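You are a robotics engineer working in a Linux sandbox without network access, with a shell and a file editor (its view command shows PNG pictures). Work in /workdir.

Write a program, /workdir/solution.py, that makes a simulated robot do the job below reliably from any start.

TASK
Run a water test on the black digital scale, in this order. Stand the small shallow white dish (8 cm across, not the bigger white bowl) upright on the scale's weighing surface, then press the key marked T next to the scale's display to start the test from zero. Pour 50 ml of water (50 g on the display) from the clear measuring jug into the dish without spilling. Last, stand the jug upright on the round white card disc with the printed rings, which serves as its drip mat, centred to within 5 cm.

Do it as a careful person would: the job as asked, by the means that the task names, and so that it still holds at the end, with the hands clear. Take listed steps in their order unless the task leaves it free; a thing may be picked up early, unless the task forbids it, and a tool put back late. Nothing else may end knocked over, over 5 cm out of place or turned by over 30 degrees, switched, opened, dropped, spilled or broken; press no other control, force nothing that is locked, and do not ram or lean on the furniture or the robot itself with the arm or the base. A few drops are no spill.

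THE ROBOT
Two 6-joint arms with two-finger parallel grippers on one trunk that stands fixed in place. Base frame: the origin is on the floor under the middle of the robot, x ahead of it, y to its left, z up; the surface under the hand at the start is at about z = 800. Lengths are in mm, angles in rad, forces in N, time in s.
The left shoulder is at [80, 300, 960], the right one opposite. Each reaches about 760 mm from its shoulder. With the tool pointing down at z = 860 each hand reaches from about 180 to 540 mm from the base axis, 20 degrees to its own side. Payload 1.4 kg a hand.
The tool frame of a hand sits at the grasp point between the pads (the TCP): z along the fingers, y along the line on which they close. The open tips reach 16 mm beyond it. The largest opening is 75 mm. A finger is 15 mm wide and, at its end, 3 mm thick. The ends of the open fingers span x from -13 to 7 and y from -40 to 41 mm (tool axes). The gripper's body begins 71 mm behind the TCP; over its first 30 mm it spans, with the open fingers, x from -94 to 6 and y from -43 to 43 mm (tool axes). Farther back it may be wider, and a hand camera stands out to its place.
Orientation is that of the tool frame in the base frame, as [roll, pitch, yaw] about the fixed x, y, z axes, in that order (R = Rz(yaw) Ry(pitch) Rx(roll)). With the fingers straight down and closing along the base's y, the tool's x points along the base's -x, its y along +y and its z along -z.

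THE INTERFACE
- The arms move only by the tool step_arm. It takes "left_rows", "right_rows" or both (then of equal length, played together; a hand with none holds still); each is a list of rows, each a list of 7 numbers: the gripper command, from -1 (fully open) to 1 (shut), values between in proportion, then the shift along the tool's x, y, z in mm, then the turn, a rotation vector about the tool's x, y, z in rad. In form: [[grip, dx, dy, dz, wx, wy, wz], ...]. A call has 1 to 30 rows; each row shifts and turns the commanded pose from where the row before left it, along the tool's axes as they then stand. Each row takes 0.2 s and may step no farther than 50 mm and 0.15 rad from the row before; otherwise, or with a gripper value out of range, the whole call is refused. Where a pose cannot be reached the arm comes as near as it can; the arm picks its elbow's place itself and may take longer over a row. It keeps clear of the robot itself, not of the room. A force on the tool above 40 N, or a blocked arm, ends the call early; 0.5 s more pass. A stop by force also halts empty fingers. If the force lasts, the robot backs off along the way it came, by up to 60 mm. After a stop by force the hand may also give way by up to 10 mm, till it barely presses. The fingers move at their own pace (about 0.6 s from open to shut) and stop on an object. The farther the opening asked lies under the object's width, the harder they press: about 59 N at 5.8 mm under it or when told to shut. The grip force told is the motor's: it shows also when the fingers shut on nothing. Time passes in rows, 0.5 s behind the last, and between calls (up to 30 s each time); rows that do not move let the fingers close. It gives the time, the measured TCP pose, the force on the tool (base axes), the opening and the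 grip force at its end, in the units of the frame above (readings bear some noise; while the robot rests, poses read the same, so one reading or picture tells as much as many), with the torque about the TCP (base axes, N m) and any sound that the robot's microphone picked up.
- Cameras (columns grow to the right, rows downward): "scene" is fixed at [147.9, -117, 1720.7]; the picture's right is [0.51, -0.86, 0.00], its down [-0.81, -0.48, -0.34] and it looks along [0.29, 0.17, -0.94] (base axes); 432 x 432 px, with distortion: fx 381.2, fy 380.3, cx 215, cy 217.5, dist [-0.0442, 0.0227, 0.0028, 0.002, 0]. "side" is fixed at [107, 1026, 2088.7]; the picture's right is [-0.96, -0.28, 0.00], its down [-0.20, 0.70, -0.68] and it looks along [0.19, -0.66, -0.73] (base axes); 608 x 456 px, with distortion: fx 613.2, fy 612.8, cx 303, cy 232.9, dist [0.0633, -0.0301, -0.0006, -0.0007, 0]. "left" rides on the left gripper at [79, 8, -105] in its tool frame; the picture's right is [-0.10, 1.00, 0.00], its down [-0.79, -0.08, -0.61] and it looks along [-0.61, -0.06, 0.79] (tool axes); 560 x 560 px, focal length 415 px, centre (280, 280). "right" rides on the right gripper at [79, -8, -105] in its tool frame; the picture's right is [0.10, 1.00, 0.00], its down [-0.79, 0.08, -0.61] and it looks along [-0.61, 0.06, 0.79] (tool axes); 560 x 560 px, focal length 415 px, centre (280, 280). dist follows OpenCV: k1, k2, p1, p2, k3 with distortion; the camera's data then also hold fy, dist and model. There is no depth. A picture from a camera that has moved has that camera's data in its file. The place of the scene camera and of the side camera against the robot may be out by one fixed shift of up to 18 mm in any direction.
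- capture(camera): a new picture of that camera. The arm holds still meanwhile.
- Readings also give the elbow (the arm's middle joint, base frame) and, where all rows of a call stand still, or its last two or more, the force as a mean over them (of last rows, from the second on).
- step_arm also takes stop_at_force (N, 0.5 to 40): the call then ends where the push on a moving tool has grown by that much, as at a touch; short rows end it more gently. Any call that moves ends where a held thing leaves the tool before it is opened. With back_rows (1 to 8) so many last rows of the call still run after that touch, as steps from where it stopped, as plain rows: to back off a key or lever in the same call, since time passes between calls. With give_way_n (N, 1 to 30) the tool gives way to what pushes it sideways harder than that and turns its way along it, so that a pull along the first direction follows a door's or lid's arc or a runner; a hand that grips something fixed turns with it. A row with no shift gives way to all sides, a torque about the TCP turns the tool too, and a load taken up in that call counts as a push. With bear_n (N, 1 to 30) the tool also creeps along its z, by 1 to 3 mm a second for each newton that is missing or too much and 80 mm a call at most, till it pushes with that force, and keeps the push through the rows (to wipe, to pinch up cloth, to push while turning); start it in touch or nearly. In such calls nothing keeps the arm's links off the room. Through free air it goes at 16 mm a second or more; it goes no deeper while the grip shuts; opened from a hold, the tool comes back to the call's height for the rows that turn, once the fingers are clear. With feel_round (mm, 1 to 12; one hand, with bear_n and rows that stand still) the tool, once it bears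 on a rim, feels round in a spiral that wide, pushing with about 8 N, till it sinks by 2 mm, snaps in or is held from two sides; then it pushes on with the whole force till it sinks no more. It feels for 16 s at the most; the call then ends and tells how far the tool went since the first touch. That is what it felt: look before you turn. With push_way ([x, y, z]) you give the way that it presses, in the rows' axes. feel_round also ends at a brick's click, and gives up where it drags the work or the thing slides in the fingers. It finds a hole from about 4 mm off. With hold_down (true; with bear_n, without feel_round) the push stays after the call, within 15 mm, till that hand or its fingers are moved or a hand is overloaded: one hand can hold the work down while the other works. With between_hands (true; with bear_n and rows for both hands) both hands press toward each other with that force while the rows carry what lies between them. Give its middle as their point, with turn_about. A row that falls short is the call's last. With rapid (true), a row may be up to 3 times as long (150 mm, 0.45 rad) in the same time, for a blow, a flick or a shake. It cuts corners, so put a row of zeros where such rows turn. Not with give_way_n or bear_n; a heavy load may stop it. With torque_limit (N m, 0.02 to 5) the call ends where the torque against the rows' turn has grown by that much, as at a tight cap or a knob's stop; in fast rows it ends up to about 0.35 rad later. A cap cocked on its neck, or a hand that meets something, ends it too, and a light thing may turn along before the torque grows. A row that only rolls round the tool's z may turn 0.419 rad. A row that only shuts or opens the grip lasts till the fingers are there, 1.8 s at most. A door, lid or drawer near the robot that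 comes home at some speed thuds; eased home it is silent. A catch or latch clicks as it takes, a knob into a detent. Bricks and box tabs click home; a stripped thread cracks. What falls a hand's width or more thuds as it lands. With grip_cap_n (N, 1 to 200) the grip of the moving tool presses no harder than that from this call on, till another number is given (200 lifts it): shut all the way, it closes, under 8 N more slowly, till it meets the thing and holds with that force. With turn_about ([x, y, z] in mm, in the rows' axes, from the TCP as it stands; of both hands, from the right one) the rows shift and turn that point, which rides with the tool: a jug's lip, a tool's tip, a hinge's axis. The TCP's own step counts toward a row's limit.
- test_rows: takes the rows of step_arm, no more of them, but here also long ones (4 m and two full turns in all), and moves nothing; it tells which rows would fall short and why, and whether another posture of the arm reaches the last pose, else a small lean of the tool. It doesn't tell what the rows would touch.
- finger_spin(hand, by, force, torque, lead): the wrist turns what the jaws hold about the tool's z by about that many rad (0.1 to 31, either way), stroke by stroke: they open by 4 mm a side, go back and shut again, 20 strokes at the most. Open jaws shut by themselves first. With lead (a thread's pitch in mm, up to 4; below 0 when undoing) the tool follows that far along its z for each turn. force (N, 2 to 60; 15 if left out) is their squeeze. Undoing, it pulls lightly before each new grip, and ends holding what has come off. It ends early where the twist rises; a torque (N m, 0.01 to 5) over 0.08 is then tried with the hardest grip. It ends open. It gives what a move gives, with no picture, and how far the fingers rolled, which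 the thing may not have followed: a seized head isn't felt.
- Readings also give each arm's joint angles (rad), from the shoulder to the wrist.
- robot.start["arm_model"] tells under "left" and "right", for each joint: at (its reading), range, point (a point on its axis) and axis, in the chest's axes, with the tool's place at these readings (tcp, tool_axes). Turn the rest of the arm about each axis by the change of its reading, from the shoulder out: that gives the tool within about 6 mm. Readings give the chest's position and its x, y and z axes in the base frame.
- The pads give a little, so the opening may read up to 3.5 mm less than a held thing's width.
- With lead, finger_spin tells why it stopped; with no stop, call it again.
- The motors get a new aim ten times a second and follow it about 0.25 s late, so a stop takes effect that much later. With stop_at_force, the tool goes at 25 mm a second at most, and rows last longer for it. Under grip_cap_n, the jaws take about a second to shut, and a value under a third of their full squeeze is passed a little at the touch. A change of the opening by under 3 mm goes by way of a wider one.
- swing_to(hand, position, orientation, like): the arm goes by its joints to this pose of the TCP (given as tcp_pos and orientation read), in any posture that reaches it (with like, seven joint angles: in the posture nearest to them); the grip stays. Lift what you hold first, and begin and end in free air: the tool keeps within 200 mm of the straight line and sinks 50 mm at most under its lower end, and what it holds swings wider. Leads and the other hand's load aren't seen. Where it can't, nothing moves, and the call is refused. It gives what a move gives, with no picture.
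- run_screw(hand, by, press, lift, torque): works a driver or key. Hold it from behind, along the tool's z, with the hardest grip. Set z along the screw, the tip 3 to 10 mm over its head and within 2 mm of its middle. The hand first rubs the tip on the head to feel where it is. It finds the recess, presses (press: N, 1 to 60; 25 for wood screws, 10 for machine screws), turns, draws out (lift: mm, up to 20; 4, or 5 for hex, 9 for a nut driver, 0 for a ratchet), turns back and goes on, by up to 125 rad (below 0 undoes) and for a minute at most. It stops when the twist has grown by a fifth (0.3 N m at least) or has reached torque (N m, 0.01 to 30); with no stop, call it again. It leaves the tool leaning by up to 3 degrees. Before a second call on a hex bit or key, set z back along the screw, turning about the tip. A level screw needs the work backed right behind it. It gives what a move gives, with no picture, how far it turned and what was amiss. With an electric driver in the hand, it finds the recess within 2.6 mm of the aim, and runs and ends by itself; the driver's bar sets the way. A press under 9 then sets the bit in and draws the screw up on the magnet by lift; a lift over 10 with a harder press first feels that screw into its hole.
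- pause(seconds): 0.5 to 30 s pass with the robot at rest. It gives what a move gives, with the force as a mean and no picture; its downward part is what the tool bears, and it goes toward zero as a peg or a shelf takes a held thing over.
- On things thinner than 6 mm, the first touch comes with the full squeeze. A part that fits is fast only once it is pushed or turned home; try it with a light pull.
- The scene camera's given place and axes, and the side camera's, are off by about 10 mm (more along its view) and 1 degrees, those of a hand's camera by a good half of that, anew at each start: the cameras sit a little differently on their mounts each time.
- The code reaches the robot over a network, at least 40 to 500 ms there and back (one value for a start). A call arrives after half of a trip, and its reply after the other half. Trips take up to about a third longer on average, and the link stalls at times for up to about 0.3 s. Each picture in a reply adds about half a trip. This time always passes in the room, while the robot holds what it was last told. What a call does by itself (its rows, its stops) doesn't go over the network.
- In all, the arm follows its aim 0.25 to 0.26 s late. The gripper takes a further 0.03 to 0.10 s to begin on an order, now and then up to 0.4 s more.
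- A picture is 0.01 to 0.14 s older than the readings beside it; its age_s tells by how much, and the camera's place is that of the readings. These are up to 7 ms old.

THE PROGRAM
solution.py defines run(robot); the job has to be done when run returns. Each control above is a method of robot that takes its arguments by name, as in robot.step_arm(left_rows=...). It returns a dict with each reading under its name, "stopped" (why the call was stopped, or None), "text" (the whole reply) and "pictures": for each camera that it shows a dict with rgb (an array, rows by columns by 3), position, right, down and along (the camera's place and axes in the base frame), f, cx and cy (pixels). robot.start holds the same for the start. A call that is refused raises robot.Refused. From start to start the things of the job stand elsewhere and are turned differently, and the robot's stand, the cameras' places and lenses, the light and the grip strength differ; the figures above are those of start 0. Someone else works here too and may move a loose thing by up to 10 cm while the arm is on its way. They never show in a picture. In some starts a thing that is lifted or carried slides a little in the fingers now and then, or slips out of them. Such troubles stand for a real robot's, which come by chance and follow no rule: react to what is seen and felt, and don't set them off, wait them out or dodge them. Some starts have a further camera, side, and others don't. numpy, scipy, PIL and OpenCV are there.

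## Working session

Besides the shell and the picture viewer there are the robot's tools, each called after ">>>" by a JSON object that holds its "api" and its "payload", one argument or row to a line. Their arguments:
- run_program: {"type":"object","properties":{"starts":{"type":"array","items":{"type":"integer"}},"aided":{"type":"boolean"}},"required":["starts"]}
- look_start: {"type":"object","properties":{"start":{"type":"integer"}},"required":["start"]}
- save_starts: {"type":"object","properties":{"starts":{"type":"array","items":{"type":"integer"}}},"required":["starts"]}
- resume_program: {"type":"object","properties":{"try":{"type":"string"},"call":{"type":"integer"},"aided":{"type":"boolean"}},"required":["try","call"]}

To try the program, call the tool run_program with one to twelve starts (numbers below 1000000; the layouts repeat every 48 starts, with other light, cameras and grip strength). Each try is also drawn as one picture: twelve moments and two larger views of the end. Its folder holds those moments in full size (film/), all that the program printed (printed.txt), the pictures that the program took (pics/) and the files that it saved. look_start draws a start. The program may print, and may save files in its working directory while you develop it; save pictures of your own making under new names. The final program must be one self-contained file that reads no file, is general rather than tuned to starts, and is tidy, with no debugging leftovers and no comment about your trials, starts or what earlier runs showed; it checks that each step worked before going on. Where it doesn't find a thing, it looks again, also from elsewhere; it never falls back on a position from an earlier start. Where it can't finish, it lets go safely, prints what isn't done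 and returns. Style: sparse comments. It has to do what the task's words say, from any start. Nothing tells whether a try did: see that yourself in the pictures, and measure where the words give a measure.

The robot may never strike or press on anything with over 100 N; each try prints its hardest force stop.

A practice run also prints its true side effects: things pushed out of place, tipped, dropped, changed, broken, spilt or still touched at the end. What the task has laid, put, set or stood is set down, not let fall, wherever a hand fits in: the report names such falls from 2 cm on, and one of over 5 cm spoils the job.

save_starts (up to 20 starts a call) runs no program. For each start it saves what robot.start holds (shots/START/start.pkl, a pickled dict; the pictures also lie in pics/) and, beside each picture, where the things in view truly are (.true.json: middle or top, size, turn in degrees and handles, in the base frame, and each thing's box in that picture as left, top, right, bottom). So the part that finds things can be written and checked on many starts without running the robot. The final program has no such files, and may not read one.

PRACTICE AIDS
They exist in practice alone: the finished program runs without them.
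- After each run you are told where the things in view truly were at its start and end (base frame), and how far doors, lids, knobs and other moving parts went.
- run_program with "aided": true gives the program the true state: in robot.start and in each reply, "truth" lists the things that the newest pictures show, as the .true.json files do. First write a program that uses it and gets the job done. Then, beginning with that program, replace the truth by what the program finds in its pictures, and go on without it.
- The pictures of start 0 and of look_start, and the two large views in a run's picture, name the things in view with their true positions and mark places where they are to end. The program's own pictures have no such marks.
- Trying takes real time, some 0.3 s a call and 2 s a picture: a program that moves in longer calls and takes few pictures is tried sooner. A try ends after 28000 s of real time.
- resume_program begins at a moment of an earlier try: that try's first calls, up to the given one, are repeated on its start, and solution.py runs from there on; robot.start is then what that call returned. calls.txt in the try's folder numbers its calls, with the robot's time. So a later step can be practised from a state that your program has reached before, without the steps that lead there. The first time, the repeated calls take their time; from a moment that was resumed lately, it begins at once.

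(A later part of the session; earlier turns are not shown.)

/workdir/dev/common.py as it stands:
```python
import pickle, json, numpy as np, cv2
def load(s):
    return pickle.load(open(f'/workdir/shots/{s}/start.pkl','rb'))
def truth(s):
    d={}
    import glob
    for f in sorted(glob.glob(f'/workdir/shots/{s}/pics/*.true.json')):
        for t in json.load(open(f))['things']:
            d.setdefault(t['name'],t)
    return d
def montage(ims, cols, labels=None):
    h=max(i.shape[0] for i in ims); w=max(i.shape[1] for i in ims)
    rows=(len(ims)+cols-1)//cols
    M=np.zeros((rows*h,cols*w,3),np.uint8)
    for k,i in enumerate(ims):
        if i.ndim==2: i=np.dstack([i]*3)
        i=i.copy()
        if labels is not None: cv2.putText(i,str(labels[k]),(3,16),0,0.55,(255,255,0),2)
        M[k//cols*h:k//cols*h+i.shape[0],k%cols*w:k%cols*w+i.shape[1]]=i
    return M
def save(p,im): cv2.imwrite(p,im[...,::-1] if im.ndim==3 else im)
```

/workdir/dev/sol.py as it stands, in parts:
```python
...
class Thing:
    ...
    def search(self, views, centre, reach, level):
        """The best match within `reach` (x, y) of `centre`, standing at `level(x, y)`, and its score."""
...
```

View /workdir/dev/m.png

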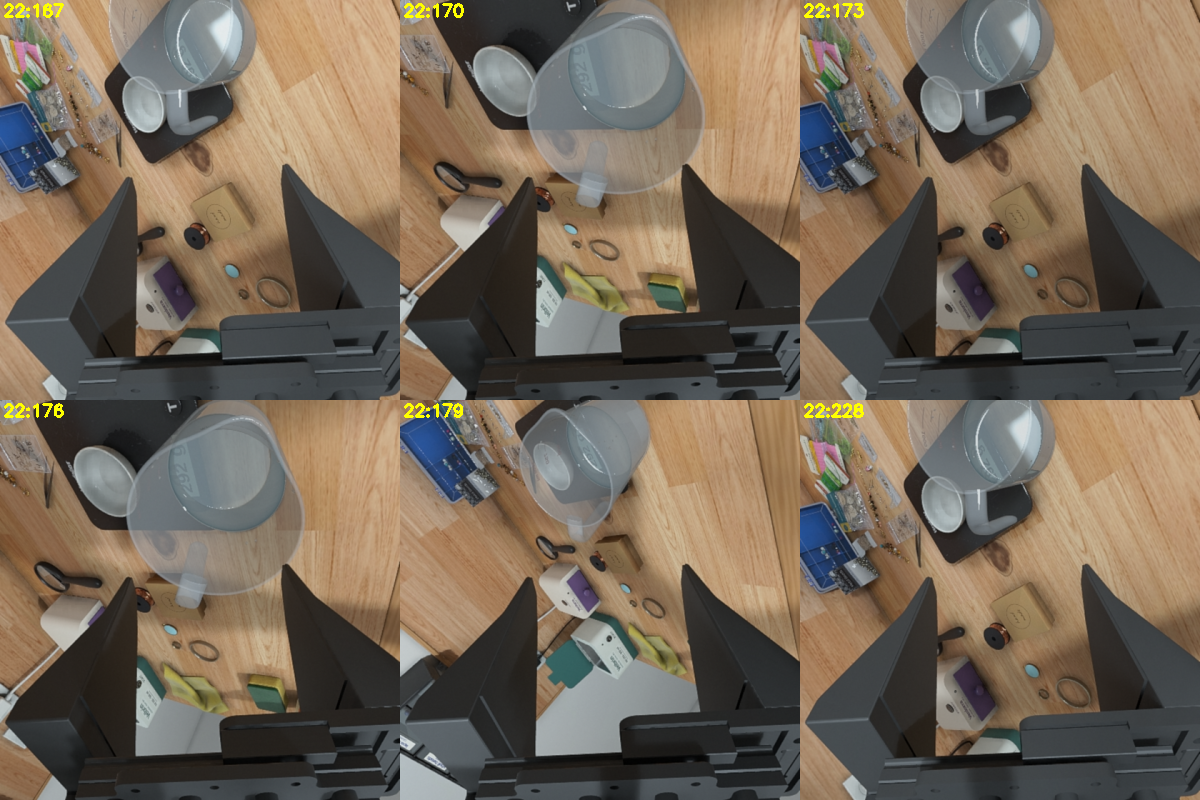

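```bash
cd /workdir; sed -n '/place_dish/,/ tare/p' runs/040_start7/log.txt | tr -s ' ' | grep -v "search [sj]\|search disc\|refine" | cut -c1-160 | tail -28; echo; sed -n '/take_jug/,$p' runs/040_start19/log.txt | tr -s ' ' | head -24 | cut -c1-140; grep "fit dish" runs/040_start19/log.txt; grep -h "search disc" runs/0[234]*/log.txt | tr -s ' ' | awk '$1<130{print $5,$7,$8,$9,$10}' | paste - - | head -20
```

```text
 125.1 #69 settled off [-0.6 0.4 -1.8] [ 0.1 0.2 -0. ] gap 9.4 lag 4 held err [ 0.3 1. -4. ] tilt 20/23 [825.0, 896.0]
 126.1 #71 fit dish 0.59 err [1.5 4.7 3.5] tilt 31/23
 126.1 #71 measured off [-0.8 0.5 -2. ] [ 0.2 0.3 -0.1] gap 9.4 lag 4 held err [1.5 4.7 3.5] tilt 31/23 [825.0, 896.0]
 126.1 #71 set_down left 
 130.4 #72 carried off [ 3.9 -0.4 2.4] [-0.5 -1. 0.4] gap 9.4 lag 18 held err [0.1 4.4 3.7] tilt 33/27 [802.0, 881.0]
 130.4 #73 MOVED dip dish [686.0, -21.0, 842.0] -99.0 -> [693.0, -26.0, 833.0] -96.0 0
 132.6 #73 opening 30.0 off [ 8.7 -3.4 8.3] [-1.2 -2.5 0.2] gap 29.5 lag 26
 132.6 #74 MOVED dip dish [693.0, -26.0, 833.0] -96.0 -> [678.0, -17.0, 833.0] -95.0 0
 134.9 #74 released ['err [ 4.3 0.5 11.5] tilt 32/0']
 134.9 #74 locate left dish
 137.6 #77 search dish 0.70 err [-3.6 0.2 0. ] tilt 0/0
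 137.6 #77 grasp left dish left
 145.5 #87 settled off [ 0.2 -0.2 -1.2] [0.1 0.2 0.2] gap 30.2 lag 6
 148.9 #88 opening 0 off [-2.1 2. -7.3] [ 0.7 1.2 -0. ] gap 11.2 lag 4 held err [ -0.9 6.3 -13.2] tilt 1/12 [813.0, 862.0]
 148.9 #88 grasped off [-2.1 2. -7.3] [ 0.7 1.2 -0. ] gap 11.2 lag 4 held err [ -0.9 6.3 -13.2] tilt 1/12 [813.0, 862.0]
 151.5 #89 carried off [-0.5 -0.7 -1.9] [ 0.1 0.3 -0.3] gap 11.2 lag 8 held err [ -0.8 6.1 -14.1] tilt 0/14 [837.0, 889.0]
 153.3 #91 settled off [1.5 1. 3.1] [-0.2 -0.3 0.4] gap 11.2 lag 21 held err [ -0.4 6.3 -15.7] tilt 0/14 [843.0, 896.0]
 154.2 #93 fit dish 0.63 err [-2.7 -1.7 1.1] tilt 14/14
 154.2 #93 measured off [1.7 0.9 3.2] [-0.2 -0.3 0.4] gap 11.2 lag 21 held err [-2.7 -1.7 1.1] tilt 14/14 [843.0, 896.0]
 154.2 #93 set_down left 
 158.5 #94 carried off [1.8 0.1 3.2] [-0.2 -0.6 0.2] gap 9.4 lag 7 held err [-5. -6.1 -3.9] tilt 9/26 [808.0, 875.0]
 158.5 #95 MOVED dip dish [698.0, -14.0, 842.0] -112.0 -> [702.0, -15.0, 833.0] -109.0 0
 160.3 #95 opening 30.0 off [ 5.9 -4.1 8.1] [-1.4 -1.8 -0.1] gap 30.2 lag 14
 160.3 #96 MOVED dip dish [702.0, -15.0, 833.0] -109.0 -> [694.0, -13.0, 833.0] -113.0 0
 162.7 #96 released ['err [-2.8 -7.4 3.5] tilt 8/0']
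 162.7 #96 locate left dish
 165.3 #99 search dish 0.70 err [-3.6 -0.5 0. ] tilt 0/0
 165.3 #99 tare

 161.8 #90 take_jug right
 168.6 #91 locate right jug 
 184.4 #98 search jug 0.54 err [-4.6 -0.6 0.5] tilt 0/0 yaw -0
 184.4 #98 shift_jug right 
 184.4 #98 grasp right jug left
 193.0 #103 refine jug 0.35 err [ 0.9 -11.7 0.5] tilt 0/0 yaw 4
 195.0 #105 refine jug 0.35 err [ 1.1 -11.4 0.5] tilt 0/0 yaw 4
 196.8 #107 refine jug 0.36 err [ 1. -11.3 0.5] tilt 0/0 yaw 2
 198.5 #109 refine jug 0.33 err [ 1.7 -10.5 0.5] tilt 0/0 yaw 5
 200.2 #111 refine jug 0.29 err [ 1.5 -17. 0.5] tilt 0/0 yaw 1
 200.2 #111 FAIL the jug is not where it was
 203.6 #112 pour
 203.6 #112 take_jug right
 209.3 #114 locate right jug 
 225.2 #121 search jug 0.54 err [-4.7 -0.9 0.5] tilt 0/0 yaw -0
 225.2 #121 shift_jug right 
 225.2 #121 grasp right jug left
 233.8 #126 refine jug 0.36 err [ 1.7 -10.6 0.5] tilt 0/0 yaw 4
 235.9 #128 refine jug 0.35 err [ 1.7 -11.3 0.5] tilt 0/0 yaw 4
 237.6 #130 refine jug 0.36 err [ 2.1 -11.5 0.5] tilt 0/0 yaw 4
 239.3 #132 refine jug 0.29 err [ 1.8 -16.5 0.5] tilt 0/0 yaw 1
 239.3 #132 FAIL the jug is not where it was
 242.3 #133 pour
 242.3 #133 take_jug right
 136.2 #69      fit dish 0.39 err [ 0.   5.5 -5.3] tilt 13/5
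0.82 [-16.3 1. 0. ]	0.81 [-2.3 0.7 0. ]
0.82 [6.7 8. 0. ]	0.83 [-2.3 1. 0. ]
0.83 [ 2.7 -5.3 0.	0.83 [-3. -1.3 0. ]
0.82 [-16.3 1. 0. ]	0.81 [-3.3 1. 0. ]
0.83 [ 2.7 -5.3 0.	0.82 [-4.3 -1. 0. ]
0.82 [-0.3 15. 0. ]	0.83 [-2.3 1.7 0. ]
0.81 [ 6. -17. 0.]	0.70 [-6. 1.6 0. ]
0.82 [-27. 5.7 0. ]	0.80 [-3.3 0.4 0. ]
0.82 [-17.6 22. 0. ]	0.83 [-2.9 1.7 0. ]
0.81 [-9. 2.7 0. ]	0.81 [-2.4 0. 0. ]
0.82 [-8.3 24.3 0. ]	0.80 [-2. 0.3 0. ]
0.80 [-25. -3. 0.] tilt	0.81 [-2.7 -0.7 0. ]
0.81 [ 6. -17. 0.]	0.69 [-5. 2.3 0. ]
0.82 [-14. -17. 0.] tilt	0.84 [-4.7 0. 0. ]
0.82 [-27. 5.7 0. ]	0.81 [-4.7 0.1 0. ]
0.80 [24.3 25.7 0. ]	0.84 [-5.4 -0.3 0. ]
0.81 [18.3 0. 0. ]	0.82 [-4.7 0.3 0. ]
0.82 [-8.3 24.3 0. ]	0.80 [-2.3 0.6 0. ]
0.82 [-13.3 -1.3 0. ]	0.77 [-3. 1.4 0. ]
```

```bash
cd /workdir; python3 - <<'E'
import glob,re,numpy as np
R={'jug':[],'dish':[]}
for f in sorted(glob.glob('runs/0[234]*/log.txt')):
    for l in open(f):
        m=re.search(r'refine (jug|dish) (\S+) err \[([^\]]*)\]',l)
        if m: R[m[1]].append((float(m[2]),round(np.linalg.norm(np.array(m[3].split(),float)[:2])),f[5:-8]))
for k,v in R.items():
    good=sorted(x for x in v if x[1]<14);bad=sorted(x for x in v if x[1]>=14)
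    print(k,len(v),'good low',good[:8],'\n bad',bad)
E
python3 dev/rv.py 3 400 jug 040_start19:103,111,$(grep "refine jug" runs/040_start19/log.txt | sed -n 14p | awk '{print substr($2,2)}') && mv m.png dev/m.png
```

```text
jug 204 good low [(0.32, 11, '040_start19'), (0.32, 13, '040_start19'), (0.33, 11, '040_start19'), (0.34, 11, '040_start19'), (0.35, 11, '040_start19'), (0.35, 11, '040_start19'), (0.35, 12, '040_start19'), (0.36, 11, '040_start19')] 
 bad [(0.29, 17, '040_start19'), (0.29, 17, '040_start19')]
dish 95 good low [(0.46, 1, '024_start33'), (0.47, 2, '024_start13'), (0.53, 2, '024_start13'), (0.6, 2, '024_start13'), (0.62, 2, '024_start13'), (0.63, 0, '024_start33'), (0.67, 2, '024_start33'), (0.67, 3, '024_start33')] 
 bad [(0.1, 79, '039_start13'), (0.13, 21, '039_start23'), (0.15, 102, '040_start22'), (0.21, 100, '040_start39')]
```

View /workdir/dev/m.png

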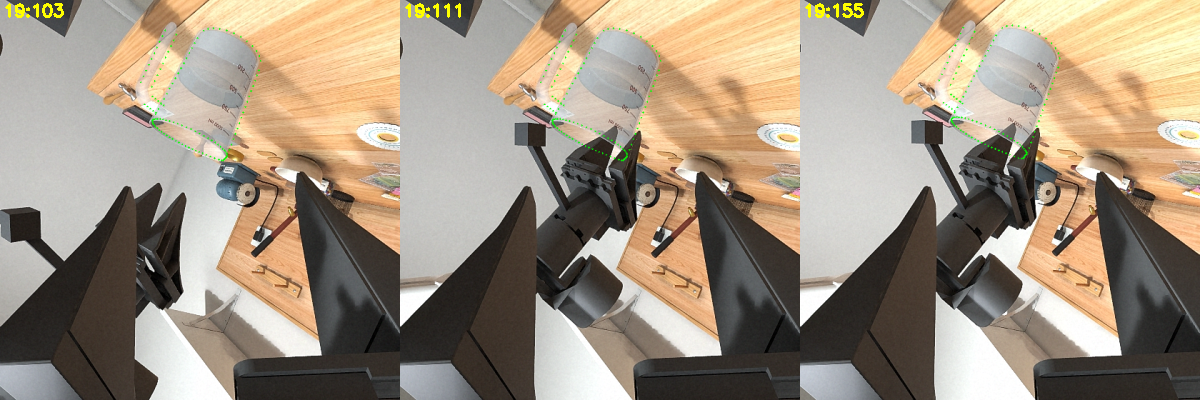

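```bash
cd /workdir; ls; ls dev dev/parts; wc -l dev/parts/*.py; cat dev/build.sh
```

```text
dev
pics
runs
shots
solution.py
start0
dev:
R.npy
__pycache__
anchor.py
blk.py
brief.py
build.sh
cal1.py
cal2.py
cal3.py
cal4.py
cal5.py
cal6.py
cal7.py
cal8.py
cal9.py
cals.pkl
common.py
det1.py
ed.py
exp.py
exp2.py
fit1.py
geo.py
glyphs.pkl
good_023.py
good_038.py
good_039.py
kin0.py
lagt.py
lay.py
lcd.py
lcd0.py
lg.py
lib.py
links.pkl
m.png
m0.png
m1.png
m2.png
m3.png
mem.py
mock.py
mont.py
o0
o1
ov.py
parts
parts_038
plt.py
plumb.py
pm.py
reach.py
reach2.py
rv.py
sfm.py
shape.py
simdose.py
sol.py
stub.py
surv.py
sv.py
t.py
tips.pkl
tips.py
truecams.pkl
wrap.py
z_run_old.py
zoom.py

dev/parts:
a_geometry.py
b_arm.py
c_view.py
d_things.py
e_bench.py
f_robot.py
g_job.py
  103 dev/parts/a_geometry.py
  240 dev/parts/b_arm.py
  179 dev/parts/c_view.py
  276 dev/parts/d_things.py
   36 dev/parts/e_bench.py
  276 dev/parts/f_robot.py
  348 dev/parts/g_job.py
 1458 total
cd /workdir/dev/parts; cat [a-y]_*.py > ../sol.py
```

```bash
cd /workdir/dev/parts; cat a_geometry.py b_arm.py
```

```text
"""Water test: stand the dish on the scale, tare, pour 50 g from the jug, stand the jug on its mat.

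Lengths are in mm and poses are 4 x 4 matrices. The left arm handles the dish and the key. One arm
pours while the other's camera reads the display.
"""
import itertools

import cv2
import numpy as np
from numpy.linalg import inv, norm
from scipy.optimize import least_squares
from scipy.spatial import cKDTree
from scipy.spatial.transform import Rotation

TABLE = 800.0
X, Y, Z = 0, 1, 2


class Failure(Exception):
    """A step that cannot be completed."""


# ---------------------------------------------------------------- geometry

def shift(x=0.0, y=0.0, z=0.0):
    x, y, z = np.broadcast_arrays(x, y, z)
    pose = np.tile(np.eye(4), x.shape + (1, 1))
    pose[..., :3, 3] = np.stack([x, y, z], -1)
    return pose


def turn(axis, degrees):
    angle = np.radians(np.asarray(degrees, float))
    i, j = (axis + 1) % 3, (axis + 2) % 3
    pose = np.tile(np.eye(4), angle.shape + (1, 1))
    pose[..., i, i] = pose[..., j, j] = np.cos(angle)
    pose[..., j, i], pose[..., i, j] = np.sin(angle), -np.sin(angle)
    return pose


def twist(step):
    """Pose from a shift and a rotation vector in degrees."""
    pose = shift(*step.T[:3])
    pose[..., :3, :3] = Rotation.from_rotvec(step[..., 3:], degrees=True).as_matrix()
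    return pose


def rotvec(pose):
    return Rotation.from_matrix(pose[..., :3, :3]).as_rotvec()


def origin(pose):
    return pose[..., :3, 3]


def heading(vector):
    return np.degrees(np.arctan2(vector[..., 1], vector[..., 0]))


def wrap(degrees):
    return (degrees + 180) % 360 - 180


def apply(pose, points):
    points = np.asarray(points, float)
    if points.ndim == 1:
        return pose[..., :3, :3] @ points + origin(pose)
    return points @ np.swapaxes(pose[..., :3, :3], -1, -2) + origin(pose)[..., None, :]


def pointing(azimuth, down, roll=0.0):
    """Tool orientation with the fingers toward an azimuth, `down` degrees below the horizon."""
    return turn(Z, azimuth) @ turn(Y, 90 + np.asarray(down)) @ turn(Z, roll)


def between(a, b, share):
    pose = a @ twist(np.r_[0, 0, 0, np.degrees(rotvec(inv(a) @ b)) * share])
    pose[:3, 3] = origin(a) + (origin(b) - origin(a)) * share
    return pose


def straight(stations, pace, degrees=4.0):
    """Poses along straight lines through the stations, at most `pace` and `degrees` apart."""
    poses = []
    for a, b in zip(stations, stations[1:]):
        count = int(max(norm(origin(b) - origin(a)) / pace, np.degrees(norm(rotvec(inv(a) @ b))) / degrees)) + 1
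        poses += [between(a, b, (k + 1) / count) for k in range(count)]
    return np.array(poses)


def prism(beside, above):
    """Distance to an upright prism, from the distances to its outline and its top."""
    return np.hypot(np.maximum(beside, 0), np.maximum(above, 0)) + np.minimum(np.maximum(beside, above), 0)


def grid(*axes):
    return np.array(list(itertools.product(*axes)), float).T


def circle(radius, z, degrees=np.arange(0, 360, 10)):
    angle = np.radians(degrees)
    return np.column_stack([radius * np.cos(angle), radius * np.sin(angle), z + 0 * angle])


# ---------------------------------------------------------------- arms

SIDE = {"left": 1, "right": -1}
JOINT_AXES = [Z, Y, Y, Y, X, Z]
LINKS = [(20, 0, 0), (0, 0, 264), (-60, 0, 245), (0, 0, 74), (0, 0, 0), (44, 0, 166.3)]
JOINT_LOW = np.degrees([-2.58, -1.535, 0.035, -1.535, -1.535, -2.059])
JOINT_HIGH = np.degrees([2.58, 2.059, 3.054, 1.535, 1.535, 2.059])
LINK_WEIGHTS = [(1, (0, 0, 130), 12.8), (2, (-40, 0, 130), 8.8), (3, (0, 0, 50), 3.9),
                (4, (-20, 0, 0), 3.4), (5, (10, 0, 80), 6.9)]  # link, place, N
SOFTNESS = np.degrees(1 / np.array([80, 80, 80, 10, 10, 10]))  # degrees per N m, seen by the motors
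FLEX = np.array([0, 0.06, 0.25, 0.1, 0.6, 0.1])  # degrees per N m, not seen by the motors
FRICTION = np.array([0.17, 0.46, 0.53, 0.34, 0.33, 0.32])  # degrees
BACKLASH = np.array([0.15, 0.11, 0.03, 0.0, 0.06, 0.01])
SHOULDER = {hand: np.array([60.0, 300.0 * side, 960.0]) for hand, side in SIDE.items()}
HOME = np.array([0, 26.8, 93.3, 60, 0, 0])
FULL_GAP = 75.0
TIP = 16.0
ROWS = 30  # in one call
SAFE_SAG = 41.0  # a call that ends with the tool much farther under its command counts as blocked


def chain(shoulder, joints):
    """Frames of the six joints, then of the tool."""
    pose, frames = shift(*shoulder), []
    for k, link in enumerate(LINKS):
        frames.append(pose @ turn(JOINT_AXES[k], joints[..., k]))
        pose = frames[-1] @ shift(*link)
    return frames + [pose]


def forward(shoulder, joints):
    return chain(shoulder, joints)[-1]


def solve(shoulder, pose):
    """Joint angles for tool poses, and the room left to the limits (below 0: out of reach)."""
    wrist = apply(pose, np.negative(LINKS[5])) - shoulder
    yaw = heading(wrist)
    axes = turn(Z, -yaw) @ pose
    pitch = (np.arctan2(axes[..., 0, 2], axes[..., 2, 2]) + 0.6) % (2 * np.pi) - 0.6
    out = norm(wrist[..., :2], axis=-1) - LINKS[0][0] - LINKS[3][2] * np.sin(pitch)
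    up = wrist[..., 2] - LINKS[3][2] * np.cos(pitch)
    upper, fore, span = LINKS[1][2], norm(LINKS[2]), np.hypot(out, up)
    bend = np.arccos(np.clip((span ** 2 - upper ** 2 - fore ** 2) / (2 * upper * fore), -1, 1))
    lift = np.arctan2(out, up) - np.arctan2(fore * np.sin(bend), upper + fore * np.cos(bend))
    elbow = bend - np.arctan2(LINKS[2][0], LINKS[2][2])
    joints = np.degrees(np.stack([
        np.radians(yaw), lift, elbow, pitch - lift - elbow,
        np.arcsin(np.clip(-axes[..., 1, 2], -1, 1)),
        np.arctan2(axes[..., 1, 0], axes[..., 1, 1])], -1))
    room = np.minimum(joints - JOINT_LOW, JOINT_HIGH - joints).min(-1)
    return joints, np.minimum(room, (upper + fore - span) / 2)


def gravity_torque(frames, weights):
    torque = np.zeros(frames[-1].shape[:-2] + (6,))
    for link, place, weight in weights:
        for k in range(min(link + 1, 6)):
            lever = (apply(frames[link], place) - origin(frames[k])) / 1000
            torque[..., k] += weight * np.cross(lever, frames[k][..., :3, JOINT_AXES[k]])[..., Z]
    return torque


def hand_parts(gap):
    """Corners of the two fingers and of the gripper's body, in the tool frame."""
    outline = [(3, 17, 3), (-9, 17, 3), (3, -5, 7), (-29, -5, 7), (3, -20, 12), (-43, -20, 12),
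               (3, -50, 30), (-72, -50, 30), (-95, -55, 12)]
    finger = np.array([(x, gap / 2 + y, z) for x, z, thick in outline for y in (0, thick)])
    return finger, finger * [1, -1, 1], grid((-105, -50, 6), (-55, 0, 55), (-55, -90)).T


def camera_pose(position, right, down, along):
    pose = shift(*position)
    pose[:3, :3] = Rotation.from_matrix(np.column_stack([right, down, along])).as_matrix()
    return pose


def nominal_mount(hand):
    s = SIDE[hand]
    return camera_pose((79, 7.8 * s, -105.2), (-0.0985 * s, 0.9951, 0),
                       (-0.7875, -0.078 * s, -0.6115), (-0.6085, -0.0602 * s, 0.7913))


def true_geometry(hand, errors):
    """Shoulder, joint offsets and camera mount. The offsets leave the TCP in place near HOME."""
    drift = origin(forward(SHOULDER[hand], HOME + errors[:6]) - forward(SHOULDER[hand], HOME))
    return SHOULDER[hand] - drift + errors[12:], errors[:6], nominal_mount(hand) @ twist(errors[6:12])


class Arm:
    """One arm. Poses are true ones: joint offsets, sag and friction are allowed for here."""

    HOME_TORQUE = gravity_torque(chain(np.zeros(3), HOME), LINK_WEIGHTS)

    def __init__(self, robot, hand):
        self.robot, self.hand, self.reply = robot, hand, robot.start
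        self.shoulder, self.offset, self.mount = true_geometry(hand, np.zeros(15))
        self.trim, self.sense, self.bend = np.zeros((3, 6))
        self.aim = self.sent = self.reading()
        self.wanted = self.joints
        self.opening = FULL_GAP
        self.weight, self.weight_at = 0.0, np.zeros(3)
        self.held = self.grip = self.taken_from = self.view = None
        self.lifted, self.planned = False, []

    def reading(self):
        pose = shift(*self.reply[self.hand + "_tcp_pos"])
        pose[:3, :3] = Rotation.from_euler("xyz", self.reply[self.hand + "_orientation"]).as_matrix()
        return pose

    @property
    def gap(self):
        return self.reply[self.hand + "_finger_gap"]

    @property
    def joints(self):
        return solve(SHOULDER[self.hand], self.reading())[0] + self.bend + self.offset

    @property
    def pose(self):
        return forward(self.shoulder, self.joints)

    def solve(self, pose):
        return solve(self.shoulder, pose)[0]

    def room(self, pose):
        return solve(self.shoulder, pose)[1]

    def adopt(self, errors):
        joints = self.solve(self.aim) - self.offset
        self.shoulder, self.offset, self.mount = true_geometry(self.hand, errors)
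        self.aim = forward(self.shoulder, joints + self.offset)

    def forearm(self, poses):
        return apply(chain(self.shoulder, self.solve(poses))[2], np.linspace((-60, 0, 0), LINKS[2], 5))

    def spheres(self, poses, opening=None):
        """Centres and radii that outline the hand, its camera and the forearm."""
        corners = np.vstack(hand_parts(opening or self.opening))
        bulk = np.array([(*origin(self.mount) + [2, 0, -9], 17), (45, 0, -114, 10), (10, 0, -114, 12),
                         (-44, 0, -120, 32), (-44, 0, -166, 40), (-90, 0, -166, 40)])
        centres = np.concatenate([apply(poses, np.vstack([corners, bulk[:, :3]])), self.forearm(poses)], -2)
        return centres, np.r_[np.zeros(len(corners)), bulk[:, 3], np.full(5, 40.0)]

    def skeleton(self, poses):
        points = [(0, 0, -20), (-45, 0, -75), (50, 0, -110), (-44, 0, -166)]
        if self.held:
            points.append(apply(inv(self.grip), (0, 0, 0.7 * self.held.height)))
        return np.concatenate([apply(poses, points), self.forearm(poses)], -2)

    def command(self, pose, weight):
        """The pose to ask for so that the tool truly gets to `pose`."""
        joints = self.solve(pose)
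        frames = chain(self.shoulder, joints)
        load = gravity_torque(frames, [(6, self.weight_at, weight)])
        wanted = joints - self.offset + self.trim
        self.sense = np.clip(self.sense + (wanted - self.wanted) / 0.2, -1, 1)
        self.wanted = wanted
        self.bend = FLEX * (load + gravity_torque(frames, LINK_WEIGHTS) - self.HOME_TORQUE) - BACKLASH * self.sense
        asked = wanted - self.bend - SOFTNESS * load + FRICTION * self.sense
        return forward(SHOULDER[self.hand], np.clip(asked, JOINT_LOW + [1, 1, 16, 0.5, 0.5, 0.5], JOINT_HIGH - 0.5))

    def sag(self, poses, thing, grip):
        """How far a held thing pulls the tool from its command."""
        joints = self.solve(poses)
        load = gravity_torque(chain(self.shoulder, joints), [(6, apply(inv(grip), thing.weight_at), thing.weight)])
        return norm(origin(forward(self.shoulder, joints - SOFTNESS * load)) - origin(poses), axis=-1)

    def follow(self, poses, weights=None, **options):
        """Plays one row a pose; `weights` tells what the hand bears at each."""
        rows = []
        for pose, weight in zip(poses, [self.weight] * len(poses) if weights is None else weights):
            command = self.command(pose, weight)
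            stations = np.array([self.sent, *straight([self.sent, command], 48, 8.3)])
            for step in inv(stations[:-1]) @ stations[1:]:
                rows.append([1 - 2 * self.opening / FULL_GAP, *origin(step).tolist(), *rotvec(step).tolist()])
            self.sent, self.aim, self.weight = command, pose, weight
        for first in range(0, len(rows), ROWS):
            self.reply = self.robot.step_arm(**{self.hand + "_rows": rows[first:first + ROWS]}, **options)
            if self.reply["stopped"]:
                self.recover()
                break
        if self.held:
            self.held.pose = self.aim @ inv(self.grip)
        if self.reply["stopped"]:
            raise Failure(f"the {self.hand} arm was stopped: {self.reply['stopped']}")

    def recover(self):
        """A stop resets the command to where the tool was; a load has since pulled the tool lower."""
        joints = solve(SHOULDER[self.hand], self.reading())[0]
        weights = np.linspace(0, self.weight * (self.gap > 1.5), 9)
        load = gravity_torque(chain(self.shoulder, joints), [(6, self.weight_at, 1)])
        commands = forward(SHOULDER[self.hand], joints - np.outer(weights, SOFTNESS * load))
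        choice = np.argmin(np.abs(commands[:, 2, 3] - self.reading()[2, 3] - self.aim[2, 3] + self.pose[2, 3]))
        self.sent, self.weight, self.aim = commands[choice], weights[choice], self.pose
        self.wanted, self.trim, self.sense = self.joints - self.offset, np.zeros(6), np.zeros(6)

    def hold(self, rows=2, **options):
        self.follow([self.aim] * rows, **options)

    def set_opening(self, opening, rows=4, **options):
        self.opening = opening
        self.hold(rows, **options)

    def line(self, *targets, pace=25.0, **options):
        self.follow(straight([self.aim, *targets], pace), **options)

    def sweep(self, *stations):
        """Tool poses on the way through the stations, with the joints turning evenly."""
        poses = []
        for a, b in zip(stations, stations[1:]):
            start, end = self.solve(a), self.solve(b)
            count = int(np.max(np.abs(end - start) / [4, 4, 4, 6, 6, 7])) + 1
            poses += list(forward(self.shoulder, np.linspace(start, end, count + 1)[1:]))
        return np.array(poses)

    def correct(self):
        self.trim = np.clip(self.trim + 0.7 * (self.solve(self.aim) - self.joints), -3, 3)

    def settle(self, tolerance=1.5, tries=4):
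        for _ in range(tries):
            if norm(origin(self.pose) - origin(self.aim)) < tolerance:
                break
            self.correct()
            self.hold(1)

    def look(self, rest=2):
        if rest:
            self.hold(rest)
        self.view = View(self.robot.capture(camera=self.hand)["pictures"][self.hand], self)
        return self.view

    def raised(self, pose, height):
        """The pose at another height, leaning outward no more than the wrist needs."""
        outward = turn(Z, heading(origin(pose) - self.shoulder))
        options = outward @ turn(Y, -np.arange(0.0, 70.0, 2.0)) @ inv(outward) @ pose
        options[:, :3, 3] = *origin(pose)[:2], height
        return options[np.argmax(np.minimum(self.room(options), 4))]
```

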